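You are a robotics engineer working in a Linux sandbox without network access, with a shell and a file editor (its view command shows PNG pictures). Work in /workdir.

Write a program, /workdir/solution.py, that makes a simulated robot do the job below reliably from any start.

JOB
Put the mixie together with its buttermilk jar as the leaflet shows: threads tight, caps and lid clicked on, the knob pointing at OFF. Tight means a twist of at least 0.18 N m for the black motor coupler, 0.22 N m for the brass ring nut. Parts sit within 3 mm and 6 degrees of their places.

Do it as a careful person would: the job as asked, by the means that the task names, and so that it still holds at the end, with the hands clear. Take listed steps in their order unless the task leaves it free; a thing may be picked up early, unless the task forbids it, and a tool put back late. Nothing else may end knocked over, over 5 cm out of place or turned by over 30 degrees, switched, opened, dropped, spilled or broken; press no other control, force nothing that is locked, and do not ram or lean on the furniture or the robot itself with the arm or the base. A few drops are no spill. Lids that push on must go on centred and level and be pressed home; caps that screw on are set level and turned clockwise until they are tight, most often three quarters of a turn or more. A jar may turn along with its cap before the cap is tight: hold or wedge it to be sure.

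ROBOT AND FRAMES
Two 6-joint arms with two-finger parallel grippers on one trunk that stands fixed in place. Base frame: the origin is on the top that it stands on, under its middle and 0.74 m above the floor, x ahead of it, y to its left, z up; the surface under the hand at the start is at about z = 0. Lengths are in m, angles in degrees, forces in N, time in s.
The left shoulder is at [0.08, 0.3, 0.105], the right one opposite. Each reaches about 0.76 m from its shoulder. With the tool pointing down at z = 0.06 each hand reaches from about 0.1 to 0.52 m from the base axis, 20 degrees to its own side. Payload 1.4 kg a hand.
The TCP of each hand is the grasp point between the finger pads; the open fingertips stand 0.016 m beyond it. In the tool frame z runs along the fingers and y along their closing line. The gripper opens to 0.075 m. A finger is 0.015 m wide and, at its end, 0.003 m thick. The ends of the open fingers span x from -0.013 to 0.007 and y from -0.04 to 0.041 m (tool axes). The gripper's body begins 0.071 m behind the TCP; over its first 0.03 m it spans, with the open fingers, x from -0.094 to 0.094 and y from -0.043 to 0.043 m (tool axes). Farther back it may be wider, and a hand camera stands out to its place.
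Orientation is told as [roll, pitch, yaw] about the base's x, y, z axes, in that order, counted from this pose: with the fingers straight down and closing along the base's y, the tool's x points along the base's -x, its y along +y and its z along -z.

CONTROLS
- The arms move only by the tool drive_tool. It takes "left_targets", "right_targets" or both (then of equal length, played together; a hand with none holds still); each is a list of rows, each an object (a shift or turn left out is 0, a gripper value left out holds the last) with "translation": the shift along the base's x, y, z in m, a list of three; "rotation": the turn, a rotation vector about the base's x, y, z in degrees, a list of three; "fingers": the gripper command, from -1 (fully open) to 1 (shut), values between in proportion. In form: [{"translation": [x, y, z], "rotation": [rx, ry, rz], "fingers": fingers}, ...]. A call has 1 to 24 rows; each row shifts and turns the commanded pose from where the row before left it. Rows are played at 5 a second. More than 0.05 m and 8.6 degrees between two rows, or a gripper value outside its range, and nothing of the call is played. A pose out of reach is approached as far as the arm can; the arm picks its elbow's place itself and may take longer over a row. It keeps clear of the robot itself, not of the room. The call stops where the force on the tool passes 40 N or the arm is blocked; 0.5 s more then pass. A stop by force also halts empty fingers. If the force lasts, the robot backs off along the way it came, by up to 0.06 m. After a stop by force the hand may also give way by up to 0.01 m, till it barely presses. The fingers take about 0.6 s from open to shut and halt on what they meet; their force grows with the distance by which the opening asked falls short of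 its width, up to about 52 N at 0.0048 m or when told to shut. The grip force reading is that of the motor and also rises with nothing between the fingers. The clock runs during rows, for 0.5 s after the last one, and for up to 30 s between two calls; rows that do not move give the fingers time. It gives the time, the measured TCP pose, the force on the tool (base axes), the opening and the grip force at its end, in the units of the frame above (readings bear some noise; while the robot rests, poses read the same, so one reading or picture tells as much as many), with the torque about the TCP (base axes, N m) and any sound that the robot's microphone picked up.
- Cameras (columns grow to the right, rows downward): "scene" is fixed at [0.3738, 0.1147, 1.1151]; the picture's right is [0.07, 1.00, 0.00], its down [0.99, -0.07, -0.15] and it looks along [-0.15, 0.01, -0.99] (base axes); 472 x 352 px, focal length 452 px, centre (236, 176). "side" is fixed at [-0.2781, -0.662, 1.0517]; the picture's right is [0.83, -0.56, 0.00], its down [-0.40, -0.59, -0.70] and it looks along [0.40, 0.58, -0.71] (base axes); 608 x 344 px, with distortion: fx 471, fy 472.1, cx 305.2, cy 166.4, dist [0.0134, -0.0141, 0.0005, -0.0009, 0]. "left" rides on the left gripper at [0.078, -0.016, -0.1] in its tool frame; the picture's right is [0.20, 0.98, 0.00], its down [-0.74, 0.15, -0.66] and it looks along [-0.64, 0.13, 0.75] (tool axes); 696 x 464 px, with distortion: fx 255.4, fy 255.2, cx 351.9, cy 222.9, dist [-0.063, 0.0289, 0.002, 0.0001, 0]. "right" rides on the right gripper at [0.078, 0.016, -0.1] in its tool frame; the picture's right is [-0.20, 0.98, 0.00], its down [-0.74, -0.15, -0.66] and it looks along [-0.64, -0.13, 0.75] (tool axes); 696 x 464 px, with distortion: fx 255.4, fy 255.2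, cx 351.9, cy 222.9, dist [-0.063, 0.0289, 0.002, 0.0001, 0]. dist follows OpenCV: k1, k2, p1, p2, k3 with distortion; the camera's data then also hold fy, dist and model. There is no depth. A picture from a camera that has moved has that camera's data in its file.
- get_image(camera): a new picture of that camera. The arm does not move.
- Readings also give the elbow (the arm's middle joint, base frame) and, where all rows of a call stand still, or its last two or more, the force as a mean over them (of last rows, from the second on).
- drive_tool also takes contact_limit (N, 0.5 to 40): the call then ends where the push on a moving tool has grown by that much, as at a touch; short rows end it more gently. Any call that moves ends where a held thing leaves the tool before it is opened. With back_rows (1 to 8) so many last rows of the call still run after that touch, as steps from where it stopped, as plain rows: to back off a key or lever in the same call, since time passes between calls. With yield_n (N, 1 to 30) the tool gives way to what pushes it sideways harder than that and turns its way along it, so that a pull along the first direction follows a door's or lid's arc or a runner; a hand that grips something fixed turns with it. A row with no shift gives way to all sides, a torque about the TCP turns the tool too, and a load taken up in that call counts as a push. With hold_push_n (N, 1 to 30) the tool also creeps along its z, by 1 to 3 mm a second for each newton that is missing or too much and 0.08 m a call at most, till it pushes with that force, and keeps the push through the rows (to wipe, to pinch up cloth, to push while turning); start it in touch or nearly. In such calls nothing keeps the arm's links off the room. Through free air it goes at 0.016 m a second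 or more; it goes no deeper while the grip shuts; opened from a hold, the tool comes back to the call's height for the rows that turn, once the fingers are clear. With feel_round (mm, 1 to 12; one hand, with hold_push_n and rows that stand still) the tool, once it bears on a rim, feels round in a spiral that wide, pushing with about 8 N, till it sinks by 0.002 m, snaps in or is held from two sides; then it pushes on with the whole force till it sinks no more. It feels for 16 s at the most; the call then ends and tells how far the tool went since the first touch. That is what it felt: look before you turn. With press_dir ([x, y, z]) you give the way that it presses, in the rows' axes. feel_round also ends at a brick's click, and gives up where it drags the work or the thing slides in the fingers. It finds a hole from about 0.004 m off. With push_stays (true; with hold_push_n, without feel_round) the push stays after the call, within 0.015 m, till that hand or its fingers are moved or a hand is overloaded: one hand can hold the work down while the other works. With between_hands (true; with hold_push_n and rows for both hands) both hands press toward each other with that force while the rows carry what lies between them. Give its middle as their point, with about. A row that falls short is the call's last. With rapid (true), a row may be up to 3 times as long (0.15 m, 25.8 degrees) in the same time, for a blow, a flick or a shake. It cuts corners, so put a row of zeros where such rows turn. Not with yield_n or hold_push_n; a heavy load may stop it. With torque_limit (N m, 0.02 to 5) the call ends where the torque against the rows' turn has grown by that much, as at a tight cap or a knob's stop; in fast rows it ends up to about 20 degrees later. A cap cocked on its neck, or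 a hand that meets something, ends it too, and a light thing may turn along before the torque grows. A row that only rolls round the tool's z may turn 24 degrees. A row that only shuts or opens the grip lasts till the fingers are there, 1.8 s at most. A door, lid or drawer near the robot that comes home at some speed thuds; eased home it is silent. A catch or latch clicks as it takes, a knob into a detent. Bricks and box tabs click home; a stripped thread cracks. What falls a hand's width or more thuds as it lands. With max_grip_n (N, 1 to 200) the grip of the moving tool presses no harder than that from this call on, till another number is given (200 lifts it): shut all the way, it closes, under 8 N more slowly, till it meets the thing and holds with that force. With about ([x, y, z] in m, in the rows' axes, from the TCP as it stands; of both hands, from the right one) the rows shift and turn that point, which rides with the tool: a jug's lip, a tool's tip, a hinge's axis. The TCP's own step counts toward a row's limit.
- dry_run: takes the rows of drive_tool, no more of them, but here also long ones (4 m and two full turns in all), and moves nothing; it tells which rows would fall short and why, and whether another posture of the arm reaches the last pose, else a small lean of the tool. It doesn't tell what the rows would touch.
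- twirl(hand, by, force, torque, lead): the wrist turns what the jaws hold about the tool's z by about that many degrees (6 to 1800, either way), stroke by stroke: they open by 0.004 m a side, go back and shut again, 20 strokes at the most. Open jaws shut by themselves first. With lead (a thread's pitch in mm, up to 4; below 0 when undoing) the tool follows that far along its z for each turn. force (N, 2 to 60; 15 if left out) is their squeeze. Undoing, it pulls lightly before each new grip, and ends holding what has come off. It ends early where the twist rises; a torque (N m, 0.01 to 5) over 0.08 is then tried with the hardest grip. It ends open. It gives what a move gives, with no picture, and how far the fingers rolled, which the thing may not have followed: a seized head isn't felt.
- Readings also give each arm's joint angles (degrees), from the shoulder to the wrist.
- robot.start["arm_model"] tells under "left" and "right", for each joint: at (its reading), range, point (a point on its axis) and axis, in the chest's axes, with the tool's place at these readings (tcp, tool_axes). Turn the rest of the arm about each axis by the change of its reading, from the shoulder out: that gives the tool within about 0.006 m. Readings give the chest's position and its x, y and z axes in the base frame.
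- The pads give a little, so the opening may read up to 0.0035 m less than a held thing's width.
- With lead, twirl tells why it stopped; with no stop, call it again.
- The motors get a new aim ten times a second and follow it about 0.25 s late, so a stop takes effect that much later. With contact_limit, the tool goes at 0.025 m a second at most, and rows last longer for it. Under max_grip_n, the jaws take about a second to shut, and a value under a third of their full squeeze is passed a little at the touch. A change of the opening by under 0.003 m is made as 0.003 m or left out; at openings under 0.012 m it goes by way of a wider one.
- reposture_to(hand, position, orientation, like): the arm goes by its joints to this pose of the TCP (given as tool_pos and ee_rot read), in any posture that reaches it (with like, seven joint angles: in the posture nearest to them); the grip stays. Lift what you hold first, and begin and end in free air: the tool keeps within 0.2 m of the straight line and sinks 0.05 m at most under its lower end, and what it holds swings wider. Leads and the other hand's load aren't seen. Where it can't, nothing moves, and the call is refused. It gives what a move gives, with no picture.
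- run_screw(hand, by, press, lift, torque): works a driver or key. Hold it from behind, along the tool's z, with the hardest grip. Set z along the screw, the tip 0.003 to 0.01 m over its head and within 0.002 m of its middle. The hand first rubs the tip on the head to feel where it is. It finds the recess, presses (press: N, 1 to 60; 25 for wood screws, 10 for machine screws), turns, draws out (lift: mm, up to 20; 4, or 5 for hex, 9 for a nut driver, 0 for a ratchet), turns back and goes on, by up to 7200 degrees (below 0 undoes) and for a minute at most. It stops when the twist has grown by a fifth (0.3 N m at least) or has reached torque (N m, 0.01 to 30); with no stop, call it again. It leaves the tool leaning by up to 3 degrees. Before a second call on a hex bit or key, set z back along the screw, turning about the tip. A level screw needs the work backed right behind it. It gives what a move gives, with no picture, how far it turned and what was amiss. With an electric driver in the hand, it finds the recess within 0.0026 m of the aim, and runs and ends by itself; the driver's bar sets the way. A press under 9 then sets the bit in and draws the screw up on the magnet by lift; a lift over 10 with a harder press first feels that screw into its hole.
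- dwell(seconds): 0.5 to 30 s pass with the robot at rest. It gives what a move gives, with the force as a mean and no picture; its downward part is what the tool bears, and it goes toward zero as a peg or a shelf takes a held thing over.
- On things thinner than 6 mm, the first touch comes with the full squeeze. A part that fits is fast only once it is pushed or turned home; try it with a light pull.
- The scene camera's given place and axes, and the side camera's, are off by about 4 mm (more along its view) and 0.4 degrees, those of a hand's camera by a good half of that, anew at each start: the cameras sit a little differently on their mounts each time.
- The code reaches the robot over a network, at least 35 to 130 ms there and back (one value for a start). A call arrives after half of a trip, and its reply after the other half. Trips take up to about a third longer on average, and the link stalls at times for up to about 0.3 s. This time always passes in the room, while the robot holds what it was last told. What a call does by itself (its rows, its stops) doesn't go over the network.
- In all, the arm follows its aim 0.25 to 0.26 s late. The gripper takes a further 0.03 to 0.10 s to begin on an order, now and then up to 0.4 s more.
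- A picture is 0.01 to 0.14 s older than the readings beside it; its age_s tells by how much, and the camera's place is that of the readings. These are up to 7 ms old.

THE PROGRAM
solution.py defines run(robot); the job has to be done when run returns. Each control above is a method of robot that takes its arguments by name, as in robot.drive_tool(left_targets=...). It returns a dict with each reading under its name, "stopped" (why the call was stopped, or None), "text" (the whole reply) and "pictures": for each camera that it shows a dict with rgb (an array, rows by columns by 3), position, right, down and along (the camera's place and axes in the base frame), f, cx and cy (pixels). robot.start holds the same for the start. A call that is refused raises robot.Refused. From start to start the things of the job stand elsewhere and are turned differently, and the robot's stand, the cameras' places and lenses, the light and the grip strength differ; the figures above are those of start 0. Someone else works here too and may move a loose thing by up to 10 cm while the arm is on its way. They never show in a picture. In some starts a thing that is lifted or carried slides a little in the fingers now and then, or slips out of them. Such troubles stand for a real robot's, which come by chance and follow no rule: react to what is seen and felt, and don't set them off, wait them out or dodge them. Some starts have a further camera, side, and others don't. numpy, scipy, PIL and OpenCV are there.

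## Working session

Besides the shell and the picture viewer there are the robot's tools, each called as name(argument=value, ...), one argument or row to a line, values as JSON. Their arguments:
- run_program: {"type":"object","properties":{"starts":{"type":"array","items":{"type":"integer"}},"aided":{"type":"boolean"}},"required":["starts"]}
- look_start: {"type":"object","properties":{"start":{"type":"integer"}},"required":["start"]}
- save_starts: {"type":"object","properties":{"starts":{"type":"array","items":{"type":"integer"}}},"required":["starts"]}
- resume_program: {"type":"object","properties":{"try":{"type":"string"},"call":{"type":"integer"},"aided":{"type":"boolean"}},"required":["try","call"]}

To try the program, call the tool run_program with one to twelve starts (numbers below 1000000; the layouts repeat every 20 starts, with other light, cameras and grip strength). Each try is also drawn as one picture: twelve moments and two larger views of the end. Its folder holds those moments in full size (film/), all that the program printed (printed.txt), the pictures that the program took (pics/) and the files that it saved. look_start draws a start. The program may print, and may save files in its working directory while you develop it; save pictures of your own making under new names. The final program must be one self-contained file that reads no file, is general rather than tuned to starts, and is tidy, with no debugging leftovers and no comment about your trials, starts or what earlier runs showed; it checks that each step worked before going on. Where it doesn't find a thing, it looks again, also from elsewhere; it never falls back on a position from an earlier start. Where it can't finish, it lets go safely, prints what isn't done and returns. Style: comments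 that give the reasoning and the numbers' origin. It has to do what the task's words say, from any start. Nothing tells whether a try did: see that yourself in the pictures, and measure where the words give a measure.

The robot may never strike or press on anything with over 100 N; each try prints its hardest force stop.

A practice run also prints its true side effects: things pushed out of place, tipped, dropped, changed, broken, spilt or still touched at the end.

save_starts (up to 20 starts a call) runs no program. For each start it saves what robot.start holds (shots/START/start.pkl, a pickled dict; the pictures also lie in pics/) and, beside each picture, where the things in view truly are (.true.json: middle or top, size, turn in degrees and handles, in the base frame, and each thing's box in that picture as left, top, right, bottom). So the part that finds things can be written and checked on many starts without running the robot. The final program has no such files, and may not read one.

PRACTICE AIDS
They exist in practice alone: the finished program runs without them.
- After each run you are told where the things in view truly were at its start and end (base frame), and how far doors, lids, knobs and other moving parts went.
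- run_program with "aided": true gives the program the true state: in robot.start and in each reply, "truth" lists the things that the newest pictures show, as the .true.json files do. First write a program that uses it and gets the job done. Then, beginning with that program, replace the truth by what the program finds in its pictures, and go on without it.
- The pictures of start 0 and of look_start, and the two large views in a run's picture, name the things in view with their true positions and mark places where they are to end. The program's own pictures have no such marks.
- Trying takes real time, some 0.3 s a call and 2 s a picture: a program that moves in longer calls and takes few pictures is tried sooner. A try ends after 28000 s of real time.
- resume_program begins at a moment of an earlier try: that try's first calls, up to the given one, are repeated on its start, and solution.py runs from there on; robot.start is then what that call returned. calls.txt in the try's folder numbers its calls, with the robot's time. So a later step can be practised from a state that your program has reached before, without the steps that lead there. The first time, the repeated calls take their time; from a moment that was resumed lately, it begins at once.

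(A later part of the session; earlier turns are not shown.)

```bash
cd /workdir; cat src/p3_belief.py src/p3b_find.py
```

```text
# ---------------------------------------------------------------- what is where
# One Kalman filter holds the arms' errors, the camera mounts and the poses of all parts. Every
# picture corrects it by the edges of the known shapes, so the arms are calibrated as they work.

def spread(shift_mm, turn_degrees):
    """Six standard deviations; each argument is one number or three."""
    return np.r_[np.broadcast_to(shift_mm, 3) * MM, np.radians(np.broadcast_to(turn_degrees, 3))]


def lever(axes, origin, point):
    """How `point` moves and turns when a frame at `origin` is nudged along and about `axes`."""
    return np.block([[axes, -skew(point - origin) @ axes], [np.zeros((3, 3)), axes]])


class Body:
    """A frame with shapes that rides on its parent, or on the table if it has none."""

    def __init__(self, belief, name, shapes, parent, local, sd):
        self.belief, self.name, self.parent, self.local = belief, name, parent, local
        self.shapes = [s if isinstance(s, tuple) else (s, Pose()) for s in shapes]
        self.index = belief.add(self, sd)

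    def base(self):
        return self.parent.pose() if self.parent else Pose()

    def pose(self):
        return self.base() @ self.local

    def jacobian(self, point):
        J = self.parent.jacobian(point) if self.parent else np.zeros((6, len(self.belief.P)))
        J[:, self.index] = lever(self.base().R, self.pose().p, point)
        return J

    def correct(self, d):
        self.local = self.local.nudged(d)

    def attach(self, parent):
        """Change the parent; the pose and all that is known about it stay."""
        pose = self.pose()
        before = self.jacobian(pose.p)
        self.parent = parent
        self.local = self.base().inv() @ pose
        after = self.jacobian(pose.p)
        own = after[:, self.index].copy()
        after[:, self.index] = 0
        F = np.eye(len(self.belief.P))
        F[self.index] = np.linalg.solve(own, before - after)
        self.belief.P = F @ self.belief.P @ F.T

    def loosen(self, sd):
        """The body may have moved by this much (parent's axes)."""
        self.belief.P[self.index, self.index] += np.diag(sd ** 2)

    def reset(self, parent, local, sd):
        self.parent, self.local = parent, local
        self.belief.P[self.index] = 0
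        self.belief.P[:, self.index] = 0
        self.loosen(sd)

    def expect(self, local, sd):
        """Take in that the body rests at this local pose, to within sd."""
        H = np.eye(len(self.belief.P))[self.index]
        self.belief.update(H, local.minus(self.local), np.diag(sd ** 2))

    def hides(self, eye, points, grow):
        hidden = np.zeros(len(points), bool)
        pose = self.pose()
        for shape, offset in self.shapes:
            if not isinstance(shape, Lines):
                back = (pose @ offset).inv()
                hidden |= shape.hides(back(eye), back(points), grow)
        return hidden


class Outline:
    """The visible edge points of one body in one picture."""

    def __init__(self, body, picture, points, tangents):
        camera = picture.camera.pose()
        self.body, self.picture, self.points = body, picture, points
        q = camera.inv()(points)
        self.uv = picture.project(q)
        per_metre = np.stack([(picture.project(q + 1e-5 * axis) - self.uv) / 1e-5 for axis in camera.R], -1)
        along = unit(np.einsum('nij,nj->ni', per_metre, tangents))
        self.normal = np.c_[-along[:, 1], along[:, 0]]
        middle = points.mean(0)
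        # Pixel motion for a nudge of the body against the camera, and that nudge for each state.
        self.flow = np.concatenate([per_metre, np.cross((points - middle)[:, None], per_metre)], -1)
        self.G = body.jacobian(middle) - picture.camera.jacobian(middle)
        # Blur and small errors of the shapes shift a whole outline, most of all in depth.
        sight = middle - camera.p
        pixel = np.linalg.norm(sight) / picture.focal[0]
        size = np.sqrt(((points - middle) ** 2).sum(1).mean())
        self.floor = np.diag(np.r_[[0.15 * pixel] * 3, [0.3 * pixel / size] * 3] ** 2)
        self.floor[:3, :3] += np.outer(sight, sight) * (0.25 * pixel / size) ** 2

    def measure(self, reach):
        """Distance in pixels from each point to the nearest clear edge, and that edge's weight."""
        s = np.arange(-reach - 1, reach + 1.01, 0.5)
        across = self.uv[:, None] + s[:, None] * self.normal[:, None]
        along = (self.normal[:, ::-1] * [1, -1])[:, None]
        colour = sum(self.picture.sample(across + k * along) for k in (-1, 0, 1)) / 3
        slope = np.linalg.norm((colour[:, 2:] - colour[:, :-2]) @ OPPONENT, axis=-1)
        contrast = (slope / (colour[:, 1:-1].mean(-1) + 20))[:, 1:-1]
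        peak = (slope[:, 1:-1] >= slope[:, 2:]) & (slope[:, 1:-1] > slope[:, :-2])
        strength = peak * contrast ** 2 / (contrast ** 2 + 0.06 ** 2)
        k = (strength * np.exp(-0.5 * (s[2:-2] / (0.6 * reach)) ** 2)).argmax(1)
        i = np.arange(len(k))
        a, b, c = slope[i, k], slope[i, k + 1], slope[i, k + 2]
        weight = strength[i, k]
        return np.where(weight > 0, s[k + 2] + 0.25 * (a - c) / np.minimum(a - 2 * b + c, -1e-6), 0), weight

    def agreement(self):
        distance, weight = self.measure(2)
        return float(np.mean(weight * (np.abs(distance) < 1)))

    def score(self, nudges):
        """Mean edge strength under the outline for each of many nudges."""
        pick = slice(None, None, 1 + len(self.uv) // 90)
        uv = self.uv[pick] + np.einsum('nij,kj->kni', self.flow[pick], nudges)
        return self.picture.edge_strength(uv, self.normal[pick]).mean(1)


class Belief:
    def __init__(self):
        self.P = np.zeros((0, 0))
        self.frames = []
        self.random = np.random.default_rng(0)

    def add(self, frame, sd):
        n = len(self.P)
        self.P = block_diag(self.P, np.diag(np.asarray(sd) ** 2))
        self.frames.append(frame)
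        return slice(n, len(self.P))

    def correct(self, d):
        for frame in self.frames:
            frame.correct(d[frame.index])

    def snapshot(self):
        return self.P.copy(), [dict(vars(frame)) for frame in self.frames]

    def restore(self, snapshot):
        self.P = snapshot[0].copy()
        for frame, values in zip(self.frames, snapshot[1]):
            vars(frame).update(values)

    def update(self, H, residual, noise):
        K = np.linalg.solve(H @ self.P @ H.T + noise, H @ self.P).T
        self.correct(K @ residual)
        self.shrink(K, H)

    def shrink(self, K, H):
        P = self.P - K @ (H @ self.P)
        self.P = (P + P.T) / 2

    def outlines(self, picture, bodies, solids):
        camera = picture.camera.pose()
        rows = [np.zeros((0, 7))]
        for k, body in enumerate(bodies):
            pose = body.pose()
            for shape, offset in body.shapes:
                frame = pose @ offset
                eye = frame.inv()(camera.p)
                if not isinstance(shape, Convex):
                    points, tangents, _ = shape.edges(eye, 2.5 * np.linalg.norm(eye) / picture.focal[0])
                    rows.append(np.c_[frame(points), tangents @ frame.R.T, np.full(len(points), k)])
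        rows = np.vstack(rows)
        rows = rows[picture.inside(camera.inv()(rows[:, :3]), 5)]
        for solid in solids:
            # Keep 1.5 mm away from the outline of another body, whose own edge would mislead.
            own = rows[:, 6] == (bodies.index(solid) if solid in bodies else -1)
            hidden = solid.hides(camera.p, rows[:, :3], 1.5 * MM)
            hidden[own] = solid.name != 'finger' and solid.hides(camera.p, rows[own, :3], 0.0)
            rows = rows[~hidden]
        groups = [(body, rows[rows[:, 6] == k]) for k, body in enumerate(bodies)]
        return [Outline(body, picture, r[:, :3], r[:, 3:6]) for body, r in groups if len(r) >= 10]

    def search(self, outlines):
        """Sample the present uncertainty for the state that lays the outlines on edges."""
        G = np.vstack([o.G for o in outlines])
        pixels = block_diag(*[np.linalg.qr(o.flow.reshape(-1, 6) / np.sqrt(len(o.uv)), mode='r') for o in outlines])
        values, vectors = np.linalg.eigh(pixels @ G @ self.P @ G.T @ pixels.T)
        wide = values > 1.0
        if not wide.any():
            return np.zeros(len(self.P))
        modes = self.P @ G.T @ pixels.T @ vectors[:, wide] / np.sqrt(values[wide])
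        nudges = (G @ modes).reshape(len(outlines), 6, -1)
        best = np.zeros((1, wide.sum()))
        cov = np.eye(wide.sum())
        for count in (2500, 1000, 600, 400, 400, 400) if values.max() > 9 else (400, 300, 200):
            tries = best[self.random.integers(len(best), size=count)]
            tries = np.vstack([best, tries + self.random.normal(size=tries.shape) @ np.linalg.cholesky(cov).T])
            score = sum(np.sqrt(len(o.uv)) * o.score(tries @ n.T) for o, n in zip(outlines, nudges))
            order = np.argsort(0.04 * (tries ** 2).sum(1) - score)
            best = tries[order[:6]]
            cov = 0.4 * np.atleast_2d(np.cov(tries[order[:25]].T)) + np.diag(0.2 / values[wide])
        return modes @ best[0]

    def fit(self, pictures, bodies, solids):
        """Correct the state by these pictures; tells how well each body's outline agrees (0 to 1)."""
        def outlines(skip=()):
            return [o for p in pictures for o in self.outlines(p, bodies + p.fingers, solids)
                    if (o.body, o.picture) not in skip]

        seen = outlines()
        if not seen:
            return {}
        moved = self.search(seen)
        self.correct(moved)
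        agreement, poor = {}, []
        for reach in (4, 2.5, 2):
            seen = outlines(poor)
            if reach == 2:
                agreement = {(o.body, o.picture): (o.agreement(), len(o.uv)) for o in seen}
                poor = [key for key, (a, _) in agreement.items() if a < 0.3]
                seen = [o for o in seen if (o.body, o.picture) not in poor]
            if not seen:
                self.correct(-moved)
                return {}
            edges = [(np.einsum('ni,nij->nj', o.normal, o.flow),) + o.measure(reach) for o in seen]
            step = np.zeros(len(self.P))
            for _ in range(3):
                H, z, noise = [], [], []
                for o, (A, distance, weight) in zip(seen, edges):
                    w = np.sqrt(weight / (1 + ((distance - A @ (o.G @ step)) / (0.3 * reach)) ** 2))
                    Q, S = np.linalg.qr(A * w[:, None])
                    H.append(S @ o.G)
                    z.append(Q.T @ (w * distance))
                    noise.append(0.8 * np.eye(6) + S @ o.floor @ S.T)
                H = np.vstack(H)
                K = np.linalg.solve(H @ self.P @ H.T + block_diag(*noise), H @ self.P).T
                step = K @ (np.hstack(z) + H @ moved) - moved
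            self.correct(step)
            moved = moved + step
        self.shrink(K, H)
        result = {}
        for (body, _), pair in agreement.items():
            result.setdefault(body.name, []).append(pair)
        return {name: float(np.average([a for a, _ in v], weights=[n for _, n in v])) for name, v in result.items()}


# ---------------------------------------------------------------- finding a part anew

class Tint:
    """A colour as two ratios that shade leaves alone, and its range of brightness."""

    def __init__(self, red, yellow, darkest, brightest):
        self.ratios, self.darkest, self.brightest = np.array([red, yellow]), darkest, brightest
        self.width = 0.17 + 0.22 * np.hypot(red, yellow)  # colour casts shift the ratios by about 0.1

    def likeness(self, rgb):
        colour = rgb @ OPPONENT
        light = colour[..., 0]
        off = (((colour[..., 1:] / (light[..., None] + 10) - self.ratios) / self.width) ** 2).sum(-1)
        off += (np.log((light + 1) / (np.clip(light, self.darkest, self.brightest) + 1)) / 0.3) ** 2
        return 1 / (1 + off ** 2)


RED, BLACK, DARK = Tint(0.72, 0.3, 25, 120), Tint(-0.02, -0.02, 0, 55), Tint(-0.02, -0.02, 0, 80)
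WHITE, STEEL = Tint(-0.01, 0.05, 85, 255), Tint(0, 0.03, 30, 255)
# Each part's colour, and radius and height (mm) of a circle on its upper face that shows it.
FACES = {
    'motor': (RED, 51, 114), 'shield': (Tint(-0.04, -0.04, 65, 200), 12, 8.5), 'coupler': (BLACK, 12, 19.5),
    'spindle': (Tint(0.01, 0.1, 70, 255), 11, 15.5), 'foot': (BLACK, 34, 45), 'jar': (STEEL, 52, 64),
    'seal': (Tint(0.84, 0.5, 35, 170), 20, 5.5), 'nut': (Tint(0.22, 0.65, 35, 200), 18, 11.5),
    'spacer': (Tint(0.47, 0.71, 45, 200), 7, 8.5), 'whipper': (STEEL, 18, 4), 'lid': (WHITE, 42, 14),
    'cap': (Tint(-0.31, -0.66, 25, 170), 5, 17.5), 'stopper': (RED, 8, 21.5), 'knob': (WHITE, 12, 18.5)}


def patch(xs, ys, z):
    return np.array([(x, y, z) for x in xs for y in ys], float)


# Coloured places (mm) that tell how a part is turned: the panel, the lugs, the handle, the pointer.
MARKS = {'motor': (RED, patch((-134, -122, -104), np.linspace(-36, 36, 9), PANEL_Z + 0.5)),
         'foot': (BLACK, thrice(patch((51, 53), (-4, -2, 0, 2, 4), 9))),
         'jar': (BLACK, patch((-4, 0, 4), (-70, -76, -82, -88), 55)),
         'knob': (RED, np.array([(4, 1, 18.5), (4, -1, 18.5), (6, 0, 18.5), (8, 0, 18.5), (10, 0, 18.5)]))}
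HANDLE = np.vstack([patch((-3, 0, 3), (-64, -70, -76, -82), 48.7)]  # places inside it, for views from the side
                   + [patch((-3, 0, 3), [-93], z) for z in (14, 21, 28, 35)])


def colour_at(picture, tint, points, solids):
    """How like `tint` the picture is at these points, and which of them can be seen."""
    camera = picture.camera.pose()
    q = camera.inv()(points)
    seen = picture.inside(q, 2)
    for solid in solids:
        seen[seen] = ~solid.hides(camera.p, points[seen], 0.0)
    return tint.likeness(picture.sample(picture.project(q))) * seen, seen


def likely_places(picture, name, level, solids):
    """Where an upright part on this level would show its colour and its outline, best first."""
    camera, (tint, radius, height), shape = picture.camera.pose(), FACES[name], SHAPES[name][0]
    cell = 1.5 * MM
    xs, ys = (np.arange(max(c - 0.33, low), min(c + 0.33, high), cell)
              for c, low, high in zip(camera.p, (0.03, -0.7), (0.555, 0.7)))
    grid = np.stack([*np.meshgrid(xs, ys), np.full((len(ys), len(xs)), level)], -1)
    like, seen = colour_at(picture, tint, grid + height * MM * Z, [])

    def round_about(image, r):
        n = int(round(r / cell))
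        kernel = cv2.circle(np.zeros((2 * n + 1, 2 * n + 1), np.float32), (n, n), n, 1)
        return cv2.filter2D(image.astype(np.float32), -1, kernel / kernel.sum(), borderType=cv2.BORDER_CONSTANT)

    within, outside = round_about(like, radius * MM), round_about(like, shape.rz[:, 0].max() + 7 * MM)
    places = grid[(within > 0.45) & (within > outside + 0.08)]
    places = places[::1 + len(places) // 20000]
    offset = camera.p - places
    distance = np.hypot(offset[:, 0], offset[:, 1])
    band, score = (np.arctan2(distance, offset[:, 2]) / 0.1).astype(int), np.zeros(len(places))
    for k in np.unique(band):
        points, tangents, _ = shape.edges(eye := np.array([np.tan(0.1 * k + 0.05), 0, 1]) * offset[0, 2], 2 * MM)
        pick = np.flatnonzero(~shape.hides(eye, points))
        pick = pick[np.linspace(0, len(pick) - 1, 40).astype(int)]
        facing = rot(np.arctan2(offset[band == k, 1:2], offset[band == k, :1]) * Z).transpose(0, 2, 1)
        a, b = (picture.project(camera.inv()(places[band == k, None] + p[pick] @ facing))
                for p in (points, points + MM * tangents))
        score[band == k] = picture.edge_strength(a, (b - a)[..., ::-1] * [-1, 1]).mean(1)
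    order = np.argsort(-score)
    places = places[order[score[order] > 0.2]]
    for solid in solids:
        places = places[~solid.hides(camera.p, places + height * MM * Z, 0.0)]
    while len(places):
        yield places[0]
        places = places[np.linalg.norm(places - places[0], axis=1) > 12 * MM]


def turn_of(picture, body, solids):
    """By how many degrees the body has to be turned to bring its mark onto that in the picture."""
    tint, points = MARKS[body.name]
    angles = np.arange(-180, 180, 1.5)
    like, seen = colour_at(picture, tint, body.pose()(points * MM @ rot(np.radians(-angles)[:, None] * Z)), solids)
    score = like.sum(1) / np.maximum(seen.sum(1), len(points) / (3 if body.name == 'foot' else 1.2))
    k = score.argmax()
    if score[k] < 0.25 + np.percentile(score, 30):
        return None
    off = wrap(angles - angles[k])
    return angles[k] + np.average(off, weights=np.maximum(score - 0.7 * score[k], 0) * (np.abs(off) < 40))


def sightings(picture, name, level, solids, count=3):
    """Poses at which the part may stand in this picture, each with its agreement from 0 to 1."""
    found = []
    for place in itertools.islice(likely_places(picture, name, level, solids), count):
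        scratch, view = Belief(), copy.copy(picture)
        view.camera, view.fingers = Body(scratch, 'camera', [], None, picture.camera.pose(), spread(0, 0)), []
        body = Body(scratch, name, SHAPES[name][:1], None, Pose(None, place), spread(2, [1.5, 1.5, 0]))
        sight = np.r_[place - view.camera.pose().p, 0, 0, 0]
        scratch.P[body.index, body.index] += 0.04 ** 2 * np.outer(sight, sight)  # heights are unsure
        agreement = scratch.fit([view], [body], solids + [body]).get(name, 0)
        tint, radius, height = FACES[name]
        like, seen = colour_at(view, tint, body.pose()(ring_of(radius, height, 24)[None] * MM), solids)
        if name in MARKS:
            angle = turn_of(view, body, solids + [body])
            if angle is None:
                continue
            body.local = body.local @ Pose(turn(Z, angle))
        found.append((agreement * min(1.0, like.mean() / 0.6), body.pose()))
    return sorted(found, key=lambda f: -f[0])
```

```bash
cd /workdir; cat src/p4_arm.py; cat dev/harness.py
```

```text
# ---------------------------------------------------------------- the arms

DOWN = np.diag([-1.0, 1.0, -1.0])  # the tool's axes at roll, pitch and yaw zero
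FULL_GAP = 75 * MM
# Fitted to calibration pictures: how far each joint gives per N m of weight, and half its play.
SAG = np.radians([0, 0.06, 0.08, 0.22, 0.35, 0.35])
PLAY = np.radians([0.12, 0.04, 0.04, 0, 0.04, 0])
STIFFNESS = np.array([80, 80, 80, 10, 10, 10.0])  # N m for each radian that a joint lags its command
ELBOW = 2
WRIST = 3  # the joint that pitches the hand; its range ends where the tool would stand upright high up


class Failed(Exception):
    """A step did not work."""


def hand_at(tip, yaw, lean):
    """Tool pose with the fingertips at `tip`, pointing `lean` degrees off the vertical toward `yaw`.

    The closing line stays level, so the pads lie flat on an upright part at any lean.
    """
    R = turn(Z, yaw) @ turn(Y, -lean) @ DOWN
    return Pose(R, tip - R @ TIP)


class Arm:
    """Kinematics and error model of one arm. `pose()` is where the tool truly is."""

    def __init__(self, belief, start, side):
        self.belief, self.side, self.sign = belief, side, 1 if side == 'left' else -1
        model = start['arm_model'][side]
        chest = Pose(np.array(start['chest axes']).T, start['chest position'])
        self.used = [i for i, axis in enumerate(model['axis']) if any(axis)]
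        self.axes = unit(np.array(model['axis'])[self.used]) @ chest.R.T
        self.points = chest(np.array(model['point'])[self.used])
        self.q0 = np.radians(model['at'])[self.used]
        self.tool0 = chest @ Pose(rot(rotvec(np.array(model['tool_axes']).T)), model['tcp'])
        self.limits = np.radians(np.array(model['range'])[self.used] + [1.5, -1.5])
        self.limits[ELBOW, 0] = np.radians(24)  # rows fall short before the elbow is straight
        # Errors: joint zeros, sag, joint scale, a passing rest that fades as the arm moves, and
        # the seat of each joint on the link before it.
        self.passing = np.radians([0.07, 0.05, 0.05, 0.06, 0.08, 0.08])
        sd = np.r_[np.radians([0.5, 0.6, 0.6, 1.8, 1.5, 2.8]), np.radians([0.001, 0.02, 0.02, 0.1, 0.1, 0.1]),
                   [0.003] * 6, self.passing, spread([5, 2.5, 1.5], 0.25), np.tile(spread(0.8, 0.12), 5)]
        self.errors = np.zeros(len(sd))
        self.index = belief.add(self, sd)
        self.q, self.slack, self.cache = self.q0, np.zeros(6), None
        self.gap, self.shut, self.held, self.held_gap, self.trim = FULL_GAP, False, None, 0.0, np.zeros(6)
        self.command = self.read = self.tool_reading(start)
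        self.mount = self.read.inv() @ Picture(start['pictures'][side]).given
        self.camera = Body(belief, 'camera', [], self, self.mount, spread(2.3, 0.15))
        self.hand = Body(belief, 'hand', HAND, self, Pose(), spread(0, 0))
        self.fingers = [Body(belief, 'finger', finger_shapes(s), self, Pose(), spread(0, 0)) for s in (1, -1)]
        self.take(start)

    def tool_reading(self, reply):
        R = Rotation.from_euler('xyz', reply[self.side + '_ee_rot'], degrees=True).as_matrix()
        return Pose(R @ DOWN, reply[self.side + '_tool_pos'])

    def take(self, reply):
        self.gap = reply[self.side + '_finger_gap']
        self.force = np.array(reply[self.side + '_wrist_force'])
        self.torque = np.array(reply[self.side + '_ft_torque'])
        for finger, s in zip(self.fingers, (1, -1)):
            finger.local = Pose(None, Y * s * self.gap / 2)
        self.arrive(self.tool_reading(reply), np.radians(reply[self.side + '_joint angles'])[self.used])

    def arrive(self, read, near):
        q = self.solve(read, near, lambda q: (self.nominal(q), self.twists(q)))
        fade = np.exp(-np.abs(q - self.q).sum() / np.radians(25) - 0.03)
        self.slack, self.q, self.read, self.cache = self.slack_at(q), q, read, None
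        i = np.arange(18, 24) + self.index.start
        self.errors[18:24] *= fade
        self.belief.P[i] *= fade
        self.belief.P[:, i] *= fade
        self.belief.P[i, i] += (1 - fade ** 2) * self.passing ** 2

    def rest(self, trust):
        """Where the command stands can't be read; on average it is where the empty tool comes to rest."""
        self.command = self.command.nudged(trust * self.read.minus(self.command))

    def slack_at(self, q):
        return np.clip(self.slack + 0.5 * (q - self.q), -PLAY, PLAY)

    def links(self, q):
        """Rigid motion (R, t) of each link away from its place in the arm model; q may be a batch."""
        R, t, out = np.broadcast_to(np.eye(3), q.shape[:-1] + (3, 3)), 0.0, []
        for j, (axis, point) in enumerate(zip(self.axes, self.points)):
            K, a = skew(axis), (q[..., j] - self.q0[j])[..., None, None]
            following = R @ (np.eye(3) + np.sin(a) * K + (1 - np.cos(a)) * (K @ K))
            R, t = following, t + (R - following) @ point
            out.append((R, t))
        return out

    def nominal(self, q):
        return Pose(*self.links(q)[-1]) @ self.tool0

    def joints(self, q):
        links = self.links(q)
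        return (np.array([R @ a for (R, _), a in zip(links, self.axes)]),
                np.array([R @ p + t for (R, t), p in zip(links, self.points)]),
                links[-1][0] @ self.tool0.p + links[-1][1], [np.eye(3)] + [R for R, _ in links[:-1]])

    def twists(self, q):
        axes, points, tcp, _ = self.joints(q)
        return np.c_[np.cross(axes, tcp - points), axes].T

    def model(self, q):
        """The true tool pose at these joint readings, and how it changes with the errors."""
        axes, p, tcp, seats = self.joints(q)
        twists = np.c_[np.cross(axes, tcp - p), axes].T
        # Rough masses (kg) beyond each joint; the sag figures were fitted with the same ones.
        mass = np.array([0, 1.5, 1.0, 0.45, 0.4, 0.78])
        middles = np.array([p[0], (p[1] + p[2]) / 2, (p[2] + p[3]) / 2, p[4], p[5], 0.65 * p[5] + 0.35 * tcp])
        torque = np.array([np.cross(mass[j:] @ (middles[j:] - p[j]), -9.81 * Z) @ axes[j] for j in range(6)])
        zero, sag, scale, passing = self.errors[:24].reshape(4, 6)
        seating = np.hstack([lever(R, point, tcp) for R, point in zip(seats, p)])
        bent = q + zero + (SAG + sag) * torque + scale * (q - self.q0) + passing - self.slack_at(q)
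        return (self.nominal(bent).nudged(seating @ self.errors[24:]),
                np.c_[twists, twists * torque, twists * (q - self.q0), twists, seating])

    def state(self):
        self.cache = self.cache or self.model(self.q)
        return self.cache

    def pose(self):
        return self.state()[0]

    def tip(self):
        return self.pose()(TIP)

    def jacobian(self, point):
        J = np.zeros((6, len(self.belief.P)))
        J[:, self.index] = lever(np.eye(3), self.pose().p, point) @ self.state()[1]
        return J

    def correct(self, d):
        self.errors, self.cache = self.errors + d, None

    @staticmethod
    def solve(target, q, model):
        for _ in range(40):
            pose, J = model(q)
            miss = target.minus(pose)
            if np.abs(miss).max() < 2e-5:
                break
            step = np.linalg.solve(J[:, :6].T @ J[:, :6] + 1e-6 * np.eye(6), J[:, :6].T @ miss)
            q = q + step / max(1.0, np.abs(step).max() / 0.4)
        return q

    def reach(self, target):
        """Joint readings that put the tool truly at `target`, or None."""
        q = np.radians([0, 15, 90, 60, 90, 0])
        q[0] = np.radians(self.bearing(target.p)) * self.axes[0, 2]
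        q = self.solve(target, q, lambda q: (self.nominal(q), self.twists(q)))
        if np.abs(target.minus(self.nominal(q))).max() > 1e-3 or self.beyond(q) > 0.1:
            return None
        q = self.solve(target, q, self.model)
        return q if self.beyond(q) <= 0 else None

    def lean_to(self, target):
        """Joint readings for `target`, leaning the tool outward about its tip as far as is needed."""
        axis = turn(Z, self.bearing(target.p))[:, 1]
        for extra in range(0, 45, 2):
            q = self.reach(target.turned(turn(axis, -extra), target(TIP)))
            if q is not None:
                return q
        raise Failed(f'a pose is out of the {self.side} arm\'s reach')

    def aim(self, target, force=(0, 0, 0), point=TIP):
        """The command that puts the tool truly at `target` while that point of it exerts this force."""
        q = self.solve(target.nudged(self.trim), self.q, self.model)
        if self.beyond(q) > np.radians(5):
            raise Failed(f'a pose is out of the {self.side} arm\'s reach')
        twists, limits = self.twists(q), (self.limits + np.radians([-1.2, 1.2])).T
        lag = (twists[:3] - skew(target.R @ point) @ twists[3:]).T / STIFFNESS[:, None]
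        wanted = np.clip(q, *limits) + lag @ force
        # What the wrist can't give at the end of its range is made up by slanting the force outward.
        level = lag[WRIST] * [1, 1, 0]
        wanted += lag @ level * (np.clip(wanted, *limits) - wanted)[WRIST] / (level @ level)
        return self.nominal(np.clip(wanted, *limits))

    def strength(self, q):
        """The hardest downward push (N) of the fingertips that slants by no more than 1 in 5."""
        way = self.twists(q)[:3, WRIST]
        spare = STIFFNESS[WRIST] * (self.limits[WRIST, 1] + np.radians(1.2) - q[WRIST])
        return spare / max(-way[2] - 0.2 * np.hypot(*way[:2]), 1e-3)

    def beyond(self, q):
        return np.maximum(self.limits[:, 0] - q, q - self.limits[:, 1]).max(-1)

    def bearing(self, point):
        return heading(point - self.points[0])

    def balls(self, q, gap=None, load=True):
        """Middles (for a batch of q) and radii of balls that cover the arm and what it holds."""
        half, eye = (self.gap if gap is None else gap) / 2 / MM, self.mount.p / MM + [10, 0, -10]
        hand = [(-44, 0, -110, 36), (-44, 0, -155, 36), (*eye, 20), (45, eye[1] / 2, -112, 14)]
        for s in (1, -1):
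            hand += [(-78, s * 28, -77, 22), (-10, s * 28, -77, 22)]
            hand += [(x, s * (half + y), z, r) for x, y, z, r in (
                (1, 0, 10, 6), (-5, 0, -2, 10), (-10, 2, -20, 15), (-4, 10, -52, 15), (-38, 8, -38, 15),
                (-75, 10, -64, 16))]
        hand = np.array(hand) * MM
        if self.held and load:
            radius, height = size_of(self.held.name)
            rim = np.vstack([ring_of(max(radius - 0.01, 0), z, 6) for z in (0.005, height - 0.005)]
                            + [offset.p for _, offset in self.held.shapes[2:]])
            hand = np.vstack([hand, np.c_[self.held.local(rim), np.full(len(rim), 0.011)]])
        links, p = self.links(q), self.points
        groups = [(1, [(p[1] + p[2]) / 2, p[2]], [0.045, 0.055]), (2, np.linspace(p[2], p[3], 5)[1:], [0.042] * 4),
                  (3, [p[4]], [0.042]), (4, [p[5]], [0.038]), (5, self.tool0(hand[:, :3]), hand[:, 3])]
        middles = [np.array(c) @ np.swapaxes(links[j][0], -1, -2) + links[j][1][..., None, :] for j, c, _ in groups]
        return np.concatenate(middles, -2), np.hstack([r for _, _, r in groups])


# ======== DEV HARNESS
import pickle, time, zlib, base64, os, traceback, sys, io
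np.set_printoptions(suppress=True, linewidth=200, precision=1)
FULL = {'mixie motor':'motor','grey drip shield':'shield','jar spindle':'spindle','black jar foot':'foot','red seal':'seal','steel mixie jar':'jar','orange spacer':'spacer','wavy whipper':'whipper','black motor coupler':'coupler','brass ring nut':'nut','blue spindle cap':'cap','white jar lid':'lid','red lid stopper':'stopper','speed knob':'knob'}
def true_pose(t):
    n=FULL[t['name']]; R=turn(Z,t['yaw']+90)
    off={'motor':[.03,0,0],'foot':[-.0027,0,0],'jar':[0,.0213,0]}.get(n,[0,0,0])
    return Pose(R,np.r_[t['centre'][:2],t['foot_top_z'][0]]+R@off)
STD=('mean force','time','tool_pos','ee_rot','wrist_force','ft_torque','finger_gap','grip_force','joint angles','elbow','chest','joints allow')
class Spy:
    def __init__(s,r): s.r=r; s.start=r.start; s.Refused=r.Refused; s.n=0; s.saved=-1; s.truth={}; s.note(r.start); s.f=open('calls.log','w'); s.t=0
    def note(s,o):
        for t in o.get('truth') or []:
            if t['name'] in FULL: s.truth[FULL[t['name']]]=t
    def __getattr__(s,name):
        def f(**kw):
            o=getattr(s.r,name)(**kw); s.n+=1; s.note(o)
            if name=='get_image': s.last=o['pictures'][kw['camera']]; s.f.write(f"{s.n} image {kw['camera']}\n"); return o
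            h=kw.get('hand') or ('right' if 'right_targets' in kw else 'left'); rows=kw.get(h+'_targets',[]); s.t=o.get('time',s.t)
            tr=sum((np.array(r.get('translation',[0,0,0])) for r in rows),np.zeros(3))*1e3; ro=sum((np.array(r.get('rotation',[0,0,0])) for r in rows),np.zeros(3))
            ex=' | '.join(l for l in o['text'].split('\n') if not any(k in l.split(':')[0] for k in STD))
            s.line=f"{s.n} t{o.get('time')} {name[:5]} {h[0]} n{len(rows)} {tr} {ro} { {k:v for k,v in kw.items() if 'targets' not in k} or ''} {[round(r['fingers'],2) for r in rows if 'fingers' in r] or ''} -> {np.array(o.get(h+'_tool_pos',0))*1e3} {o.get(h+'_ee_rot')} F{o.get(h+'_wrist_force')} T{o.get(h+'_ft_torque')} g{o.get(h+'_finger_gap',0)*1e3:.1f}/{o.get(h+'_grip_force')} {ex}"
            s.line=' '.join(s.line.split()).replace('[ ','[').replace(' ]',']').replace(', ',' ')
            s.f.write(s.line+'\n'); s.f.flush()
            return o
        return f
_print=print
def print(*a):
    t=' '.join(' '.join(str(x) for x in a).split(' ')); _print(t)
    if SPY: SPY.f.write('## '+t+'\n'); SPY.f.flush()
def dbg(*a):
    if SPY: SPY.f.write('#  '+' '.join(' '.join(str(x) for x in a).split())+'\n'); SPY.f.flush()
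    else: _print(*a)
SPY=None
class _P(pickle.Pickler):
    def persistent_id(s,o):
        if isinstance(o,type) and globals().get(o.__name__) is o and o.__module__==__name__: return o.__name__
        if isinstance(o,Spy): return 'SPY'
        if isinstance(o,Picture): return 'NONE'
NONE=None
class _U(pickle.Unpickler):
    def persistent_load(s,k): return globals()[k]
def dumps(o):
    f=io.BytesIO(); _P(f).dump(o); return zlib.compress(f.getvalue(),1)
def loads(b): return _U(io.BytesIO(zlib.decompress(b))).load()
def tilt(p): return np.degrees(p.R[:2,2])
def show(b,n):
    p=b.parts[n].pose(); s=f'{n} {p.p*1e3} tilt{tilt(p)} yaw {heading(p.R[:,0]):.1f}'
    if 'motor' in b.parts and n!='motor' and p.p[2]>.035: s+=f" rel {(b.parts['motor'].pose().inv()@p).p*1e3}"
    t=SPY.truth.get(n) if SPY else None
    if t: s+=f" TRUE {true_pose(t).p*1e3} top {t['foot_top_z'][1]*1e3:.0f} tilt {t['tilt']} yaw {wrap(t['yaw']+90)}"
    return s
_snap=Bench.snap
def snap(s,arm):
    p=_snap(s,arm); d=dict(SPY.last); d['rgb']=cv2.imencode('.png',d['rgb'])[1].tobytes(); p.raw=(arm.side,d); return p
Bench.snap=snap
_fit=Belief.fit
def fit(s,pictures,bodies,solids,*a,**k):
    if not SPY or s is not BENCH.belief: return _fit(s,pictures,bodies,solids,*a,**k)
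    new=SPY.saved!=SPY.n; SPY.saved=SPY.n; pre=new and dumps(BENCH); t=time.process_time()
    r=_fit(s,pictures,bodies,solids,*a,**k)
    with open('looks.pkl','ab') as f: new and pickle.dump(dict(n=SPY.n,pre=pre,pics=[p.raw for p in pictures],names=[b.name for b in bodies],truth=dict(SPY.truth)),f)
    dbg('look' if new else 'relook',SPY.n,f'{time.process_time()-t:.1f}s',' '.join(f'{n[:4]}:{v:.2f}' for n,v in r.items()),'|',show(BENCH,bodies[0].name) if bodies else '')
    return r
Belief.fit=fit
def checkpoint(b,tag):
    open(f'state_{SPY.n}.bin','wb').write(dumps((b,SPY.truth,SPY.n))); dbg('CHECKPOINT',tag,SPY.n,'t',SPY.t,'real',round(time.time()-T0))
def begin(robot,cls):
    global SPY,BENCH,T0
    T0=time.time(); SPY=Spy(robot)
    if STATE:
        BENCH,tr,SPY.n=loads(base64.b64decode(STATE)); SPY.truth={**tr,**SPY.truth}; BENCH.__class__=cls; refresh(BENCH); BENCH.pictures=[]; BENCH.agreement={}
    else: BENCH=cls(SPY)
    return BENCH
def _add(b,n,pose,sd): b.parts[n]=Body(b.belief,n,SHAPES[n],None,pose,sd)
Bench.add=_add
_run=run
def run(robot):
    try: main(robot)
    except Exception as e: dbg(' < '.join(f'{f.name}:{f.lineno}' for f in traceback.extract_tb(e.__traceback__)[::-1])); print('EXC',repr(e))
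    print('real',round(time.time()-T0),'cpu',round(time.process_time()))
def refresh(b):
    b.robot=SPY
    for a in b.arms: a.sign=1 if a.side=='left' else -1
    b.trust=getattr(b,'trust',dict.fromkeys(SHAPES,1.0)); b.clicked=getattr(b,'clicked',False); b.attempt=getattr(b,'attempt',0)
    for a in b.arms: a.shut=getattr(a,'shut',bool(a.held)); a.hand.shapes=[(s,Pose()) for s in HAND]
    for n,p in b.parts.items(): p.shapes=[s if isinstance(s,tuple) else (s,Pose()) for s in SHAPES[n]]
```

```bash
cd /workdir; cat src/p5_bench.py
```

```text
# ---------------------------------------------------------------- moving and looking

ROOM = 25 * MM  # kept free round a travelling arm; it trails and sags by up to 10 mm
# Height and its leeway: the motor stands on the table, two parts sit on pegs, the others on a tray's floor.
LEVELS = dict.fromkeys(SHAPES, (4 * MM, 3 * MM))
LEVELS.update(motor=(0, 0.3 * MM), seal=(9 * MM, 5 * MM), spacer=(9 * MM, 5 * MM))
# How well the outline of a part that is in its place agrees with a picture.
USUAL = dict.fromkeys(SHAPES, 0.8)
USUAL.update(jar=0.55, foot=0.62, motor=0.7, spindle=0.72, whipper=0.72, cap=0.72, lid=0.72)


def room_at(spot, posts):
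    return (np.hypot(*(posts[:, :2] - spot[:2]).T) - posts[:, 3]).min()


class Missing(Failed):
    def __init__(self, name, why='is not where it was'):
        super().__init__(f'the {name} {why}')
        self.name = name


class Bench:
    """The robot and the things round it: safe moves, and looks that keep the belief right."""

    def __init__(self, robot):
        self.robot = robot
        self.belief = Belief()
        self.left, self.right = self.arms = [Arm(self.belief, robot.start, side) for side in ('left', 'right')]
        self.parts, self.pictures, self.agreement, self.clicked = {}, [], {}, False
        self.trust = dict.fromkeys(SHAPES, 0.0)  # quality of the best sighting at the place believed; 1 is usual

    def other(self, arm):
        return self.right if arm is self.left else self.left

    def listen(self, reply):
        self.clicked |= any(sound in reply['text'].partition('heard:')[2] for sound in ('snap', 'click'))
        return reply

    # ---- looking

    def snap(self, arm):
        reply = self.listen(self.robot.get_image(camera=arm.side))
        return Picture(reply['pictures'][arm.side], arm.camera, arm.fingers)

    def solids(self):
        return list(self.parts.values()) + [body for arm in self.arms for body in [arm.hand] + arm.fingers]

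    def look(self, arms, name, doubt=None):
        """Take pictures and correct the belief by the parts nearby.

        With `doubt`, the named part may have jumped by that much; that is believed only where it
        explains the pictures clearly better.
        """
        self.pictures = [self.snap(arm) for arm in arms]
        before = self.belief.snapshot()
        best = self.refit(name).get(name, 1) + 0.07, self.agreement, self.belief.snapshot()
        for scale in () if doubt is None else (1, 2.5):
            if scale == 1 or best[0] < 0.8 * USUAL[name]:
                self.belief.restore(before)
                self.parts[name].loosen(scale * doubt)
                if self.refit(name).get(name, 0) > best[0]:
                    best = self.agreement[name], self.agreement, self.belief.snapshot()
                    dbg('JUMP', name, scale)
        self.agreement = best[1]
        self.belief.restore(best[2])

    def refit(self, first):
        near = [part for name, part in sorted(self.parts.items(), key=lambda item: item[0] != first)
                if min(np.linalg.norm(part.pose().p - p.camera.pose().p) for p in self.pictures) < 0.38]
        self.agreement = self.belief.fit(self.pictures, near, self.solids())
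        return self.agreement

    def seek_turn(self, name):
        """Try a part at every turn in the last pictures; on a round one, only small marks show which is right."""
        part, marks = self.parts[name], copy.copy(self.parts[name])
        part.shapes, marks.shapes = part.shapes[:1], part.shapes[1:]
        tint, points = RED if name == 'motor' else DARK, HANDLE if name == 'jar' else MARKS[name][1]
        if name == 'jar':  # the nut also sets it level
            part.loosen(spread(0.5, [1, 1, 0]))
            self.refit(name)
        up = part.local.R[:, 2]
        scores = dict.fromkeys(np.arange(-180, 180, 0.75), 0.0)  # about two pixels apart
        for angle, picture in itertools.product(scores, self.pictures):
            marks.local = part.local @ Pose(turn(Z, angle))
            like, seen = colour_at(picture, tint, marks.pose()(points * MM)[None], self.solids())
            for o in self.belief.outlines(picture, [marks], self.solids() + [marks]) if like.sum() > 1 else ():
                scores[angle] += (o.agreement() * like.sum() / seen.sum() - 0.15) * len(o.uv)
        # Up to ten edge points may agree by chance.
        angle = max(scores, key=lambda angle: scores[angle] - 10 * np.sqrt(abs(angle) / 180))
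        dbg('TURN', angle, round(scores[angle]))
        part.shapes, part.local = part.shapes + marks.shapes, part.local @ Pose(turn(Z, angle))
        self.belief.P[part.index, part.index][3:, 3:] += np.outer(up, up) * np.radians(0.7) ** 2
        self.refit(name)

    def loose(self):
        return [name for name, part in self.parts.items() if part.parent is None]

    def scan(self, picture, names, within=np.inf):
        """Seek these parts by their looks alone, no farther than `within` from their last places."""
        camera = picture.camera
        solids = [solid for solid in self.solids() if solid.name not in names]
        found = []
        for name in names:
            level, leeway = LEVELS[name]
            for agreement, pose in sightings(picture, name, level, solids):
                J = camera.jacobian(pose.p)[2]
                off = (pose.p[2] - level) ** 2 / (leeway ** 2 + J @ self.belief.P @ J + (4 * MM) ** 2)
                if name not in self.parts or apart(pose.p, self.parts[name].pose().p) < within:
                    found.append((agreement / USUAL[name] - 0.03 * off, name, camera.pose().inv() @ pose))
        seen = []
        for quality, name, relative in sorted(found, key=lambda f: -f[0]):
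            # A peg or a corner of the motor can look like a part: the better sighting keeps a name or a place.
            pose = camera.pose() @ relative
            rivals = [n for n in self.loose()
                      if n != name and room_at(pose.p, self.posts_of(n)) < 0.6 * size_of(name)[0]]
            if name in seen or quality < max([0.72] + [self.trust[n] for n in rivals]):
                continue
            dbg('sight', name, round(quality, 2), pose.p * 1e3, round(heading(pose.R[:, 0])), rivals)
            if not self.recognise(name, camera, pose):
                if quality < self.trust[name]:
                    continue
                self.adopt(name, camera, relative)
            self.trust.update(dict.fromkeys(rivals, 0.0), **{name: max(quality, self.trust[name])})
            seen.append(name)
        return seen

    def recognise(self, name, camera, pose):
        """Take in a sighting if the arm's errors explain it; they don't if the part has been moved."""
        part = self.parts.get(name)
        if part is None or part.parent is not None:
            return False
        H = (part.jacobian(pose.p) - camera.jacobian(pose.p))[:3]
        sight = pose.p - camera.pose().p
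        noise = (2 * MM) ** 2 * np.eye(3) + 0.04 ** 2 * np.outer(sight, sight)
        miss = pose.p - part.pose().p
        if miss @ np.linalg.solve(H @ self.belief.P @ H.T + noise, miss) > 20:
            return False
        self.belief.update(H, miss, noise)
        return True

    def adopt(self, name, camera, relative):
        """Start afresh with a part that stands upright where this camera sees it."""
        dbg('adopt', name)
        if name not in self.parts:
            self.parts[name] = Body(self.belief, name, SHAPES[name], None, Pose(), spread(0, 0))
        part, sight = self.parts[name], np.r_[relative.p, 0, 0, 0]
        part.reset(camera, relative, spread(1.5, 5))
        self.belief.P[part.index, part.index] += 0.05 ** 2 * np.outer(sight, sight)
        part.attach(None)
        level, leeway = LEVELS[name]
        upright = Pose(swing(part.local.R[:, 2], Z) @ part.local.R, [*part.local.p[:2], level])
        part.expect(upright, spread([999, 999, leeway / MM], [0.3, 0.3, 999]))

    # ---- free room

    def posts_of(self, name):
        """Upright cylinders (x, y, top, radius) that cover a part."""
        posts = np.array(POSTS[name]) * MM
        return np.c_[self.parts[name].pose()(posts[:, :3]), posts[:, 3]]

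    def posts(self, ignore=()):
        """The same for the robot's trunk and shoulders and all that stands on the table."""
        own = [(0, 0, 2.0, 0.06)] + [(*arm.points[0][:2], 0.14, 0.055) for arm in self.arms]
        return np.vstack(own + [self.posts_of(name) for name, part in self.parts.items()
                                if name not in ignore and part.parent not in self.arms])

    def clearance(self, arm, q, posts, others=None, table=True, **shape):
        """Free room round the arm for a batch of joint readings; `others` lists postures of the other arm."""
        c, r = arm.balls(q, **shape)
        side = np.hypot(c[..., :1] - posts[:, 0], c[..., 1:2] - posts[:, 1]) - posts[:, 3]
        over = c[..., 2:] - posts[:, 2]
        free = (np.hypot(np.maximum(side, 0), np.maximum(over, 0)) + np.minimum(np.maximum(side, over), 0)).min(-1)
        # The leaflet leans on the wall beyond the trays.
        free = np.minimum(free, 0.87 * (0.555 - c[..., 0]) + 0.49 * np.minimum(c[..., 2], 0.25))
        if table:
            free = np.minimum(free, c[..., 2])
        for posture in [self.other(arm).q] if others is None else others:
            oc, orad = self.other(arm).balls(posture)
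            between = np.sqrt(np.maximum((c * c).sum(-1)[..., None] + (oc * oc).sum(-1) - 2 * c @ oc.T, 0)) - orad
            free = np.minimum(free, between.min(-1))
        return (free - r).min(-1)

    def minimise(self, cost, start, sd, count, rounds):
        """Random search that narrows down round its best tries."""
        best = np.array([start])
        for k in range(rounds):
            tries = best[self.belief.random.integers(len(best), size=count)]
            if k < 2:
                tries = tries + self.belief.random.normal(size=tries.shape) * sd / (1 + k)
            else:
                a, b = (best[self.belief.random.integers(len(best), size=count)] for _ in range(2))
                tries = tries + 0.6 * (a - b) + self.belief.random.normal(size=tries.shape) * sd * 0.7 ** (k + 2)
            tries = np.concatenate([best, tries])
            best = tries[np.argsort(cost(tries))[:count // 8]]
        return best[0]

    def route(self, arm, goal):
        """Joint readings along a way to `goal` that keeps clear of everything."""
        posts = self.posts()
        ends = np.array([arm.q, goal])
        f = np.linspace(0, 1, 25)[:, None]
        blend = np.hstack([(1 - f) ** 3, 3 * f * (1 - f) ** 2, 3 * f * f * (1 - f), f ** 3])
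        at_ends = self.clearance(arm, ends, posts) - 2 * MM
        tips = [arm.nominal(q).p for q in ends]

        def paths(vias):
            q = blend[:, [0, 3]] @ ends + blend[:, 1:3] @ vias
            return np.clip(q, np.minimum(arm.limits[:, 0], arm.q), np.maximum(arm.limits[:, 1], arm.q))

        def lack(q):
            R, t = arm.links(q)[-1]
            tcp = R @ arm.tool0.p + t
            wanted = np.minimum(*(c + 0.3 * np.linalg.norm(tcp - p, axis=-1) for c, p in zip(at_ends, tips)))
            return np.maximum(np.minimum(wanted, ROOM) - self.clearance(arm, q, posts), 0)

        def cost(vias):
            q = paths(vias)
            return np.linalg.norm(np.diff(q, axis=1), axis=-1).sum(1) + 60 * lack(q).sum(1)

        vias = np.linspace(*ends, 4)[1:3]
        for width in (1, 1.6, 2.5):
            if lack(paths(vias)).max() > (0 if width == 1 else 4 * MM):
                vias = self.minimise(cost, vias, width * np.radians([10, 20, 20, 25, 8, 8]), 48, 7)
        if lack(paths(vias)).max() > 15 * MM:
            raise Failed(f'no clear way for the {arm.side} arm')
        return paths(vias)

    # ---- moving

    def play(self, arm, rows, **options):
        reply = self.listen(self.robot.drive_tool(**{arm.side + '_targets': rows}, **options))
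        for each in self.arms:
            each.take(reply)
        return reply

    def drive(self, arm, readings, gap=None, still=2, step=30 * MM, **options):
        """Command the tool through these poses, given as they would be read.

        Two still rows at the end let the soft joints settle to about 1 mm.
        """
        rows = []
        for pose in readings:
            d = pose.minus(arm.command)
            n = int(max(np.linalg.norm(d[:3]) / step, np.linalg.norm(d[3:]) / np.radians(8.4))) + 1
            rows += [{'translation': (d[:3] / n).tolist(), 'rotation': np.degrees(d[3:] / n).tolist()}] * n
            arm.command = pose
        rows += [{'translation': [0, 0, 0]}] * still
        if gap is not None:
            rows[0] = dict(rows[0], fingers=float(np.clip(1 - 2 * gap / FULL_GAP, -1, 1)))
            arm.shut = gap == 0
        for first in range(0, len(rows), 24):
            reply = self.play(arm, rows[first:first + 24], **options)
            if reply['stopped']:
                arm.command = arm.read
            if arm.held and arm.gap < max(0.4 * arm.held_gap, arm.held_gap - 8 * MM):
                self.lose(arm)
            if reply['stopped']:
                if 'torque_limit' not in options:
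                    raise Failed(f'the {arm.side} arm was stopped: {reply["stopped"]}')
                break
        return reply

    def lose(self, arm):
        part, arm.held = arm.held, None
        part.reset(None, Pose(None, part.pose().p * [1, 1, 0]), spread(0, 0))
        raise Missing(part.name, 'slipped out of the fingers')

    def slide(self, arm, targets, **options):
        """Straight moves through true tool poses."""
        return self.drive(arm, [arm.aim(target) for target in targets], **options)

    def hoist(self, arm, pose, rises, **options):
        """Move straight up or down through these heights over `pose`."""
        return self.slide(arm, [arm.model(arm.lean_to(pose.shifted(r * Z)))[0] for r in rises], **options)

    def headroom(self, arm, pose, least, **shape):
        """How far over `pose` the hand and its load are clear of the things round them."""
        rises, free = least + np.arange(0, 0.1, 0.01), []
        for rise in rises:
            free.append(self.clearance(arm, arm.lean_to(pose.shifted(rise * Z)), self.posts(), [], **shape))
            if free[-1] > 0.8 * ROOM:
                break
        return rises[np.argmax(np.array(free) > min(max(free) - 4 * MM, 0.8 * ROOM))]

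    def rise(self, arm, least):
        start = arm.pose()
        height = self.headroom(arm, start, least)
        self.hoist(arm, start, ladder(0, height))
        if arm.tip()[2] - start(TIP)[2] < height - 16 * MM:
            self.slide(arm, [arm.pose()])
            raise Failed(f'the {arm.side} hand is caught')

    def park(self, arm):
        self.travel(arm, arm.lean_to(hand_at(np.array([0.25, arm.sign * 0.52, 0.2]), arm.sign * 50, 20)))

    def make_way(self, arm, target):
        """Park the other arm if it stands near the way to `target`."""
        ways = [np.linspace(arm.q, arm.lean_to(target.shifted(rise * Z)), 6)[2:] for rise in (0, 0.08)]
        if self.clearance(arm, np.vstack(ways), self.posts()[:1], table=False).min() < 1.4 * ROOM:
            self.park(self.other(arm))

    def travel(self, arm, q, gap=None):
        """Go to these joint readings, round whatever is in the way."""
        arm.trim = np.zeros(6)
        for _ in range(3):
            poses = [arm.read]
            way = [arm.nominal(k) for k in self.route(arm, q)]
            for pose, following in zip(way[1:], way[2:]):
                d = following.minus(poses[-1])
                if np.linalg.norm(d[:3]) > 30 * MM or np.linalg.norm(d[3:]) > np.radians(8.4):
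                    poses.append(pose)
            self.drive(arm, poses[1:] + way[-1:], gap)
            miss = arm.read.minus(arm.command)
            if np.linalg.norm(miss[:3]) < 12 * MM and np.linalg.norm(miss[3:]) < np.radians(4):
                arm.rest(0 if arm.held else 0.2)
                return
            arm.command = arm.read
        raise Failed(f'the {arm.side} arm does not get to where it is sent')

    def settle(self, arm, target, within, point=TIP, approach=None, hop=8 * MM):
        """In free air, work a point of the tool onto its place.

        Each try comes down from above, so that the joints' friction acts as it will on the way further down.
        """
        descent = [target.shifted(share * hop * Z) for share in (1, 0.62, 0.31, 0)]
        for way in [approach or descent] + [descent] * 4:
            self.slide(arm, way, step=15 * MM)
            shift = target(point) - arm.pose()(point)
            twist = target.minus(arm.pose())[3:]
            dbg('settle', shift * 1e3, np.degrees(twist))
            if np.linalg.norm(shift + arm.trim[:3]) > 14 * MM:
                raise Failed(f'something is in the {arm.side} hand\'s way')
            good = np.linalg.norm(shift * [1, 1, 0.6]) < within and np.linalg.norm(twist) < np.radians(1)
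            arm.trim += (0.3 if good else 0.85) * np.r_[shift - np.cross(twist, target.R @ point), twist]
            if good:
                break

    def viewpoint(self, arm, target, eye, others=None):
        """Joint readings that put the camera near `eye` with `target` in view beside the fingers."""
        posts = self.posts()
        camera = arm.tool0 @ arm.mount

        def cost(q):
            R, t = arm.links(q)[-1]
            p = R @ camera.p + t
            seen = unit(np.einsum('ki,kij->kj', target - p, R @ camera.R))
            across, down = np.arctan2(seen[:, :2], seen[:, 2:]).T
            lack = np.maximum(ROOM + 8 * MM - self.clearance(arm, q, posts, others), 0)
            return (((p - eye) ** 2).sum(1) / 0.025 ** 2 + (across / 0.4) ** 4 + ((down + 0.46) / 0.06) ** 2
                    + lack / MM + 300 * np.maximum(arm.beyond(q) + 0.03, 0) + 0.3 * ((q - arm.q) ** 2).sum(1))

        return self.minimise(cost, arm.q, np.radians([30, 30, 30, 40, 30, 60]), 320, 22)
```

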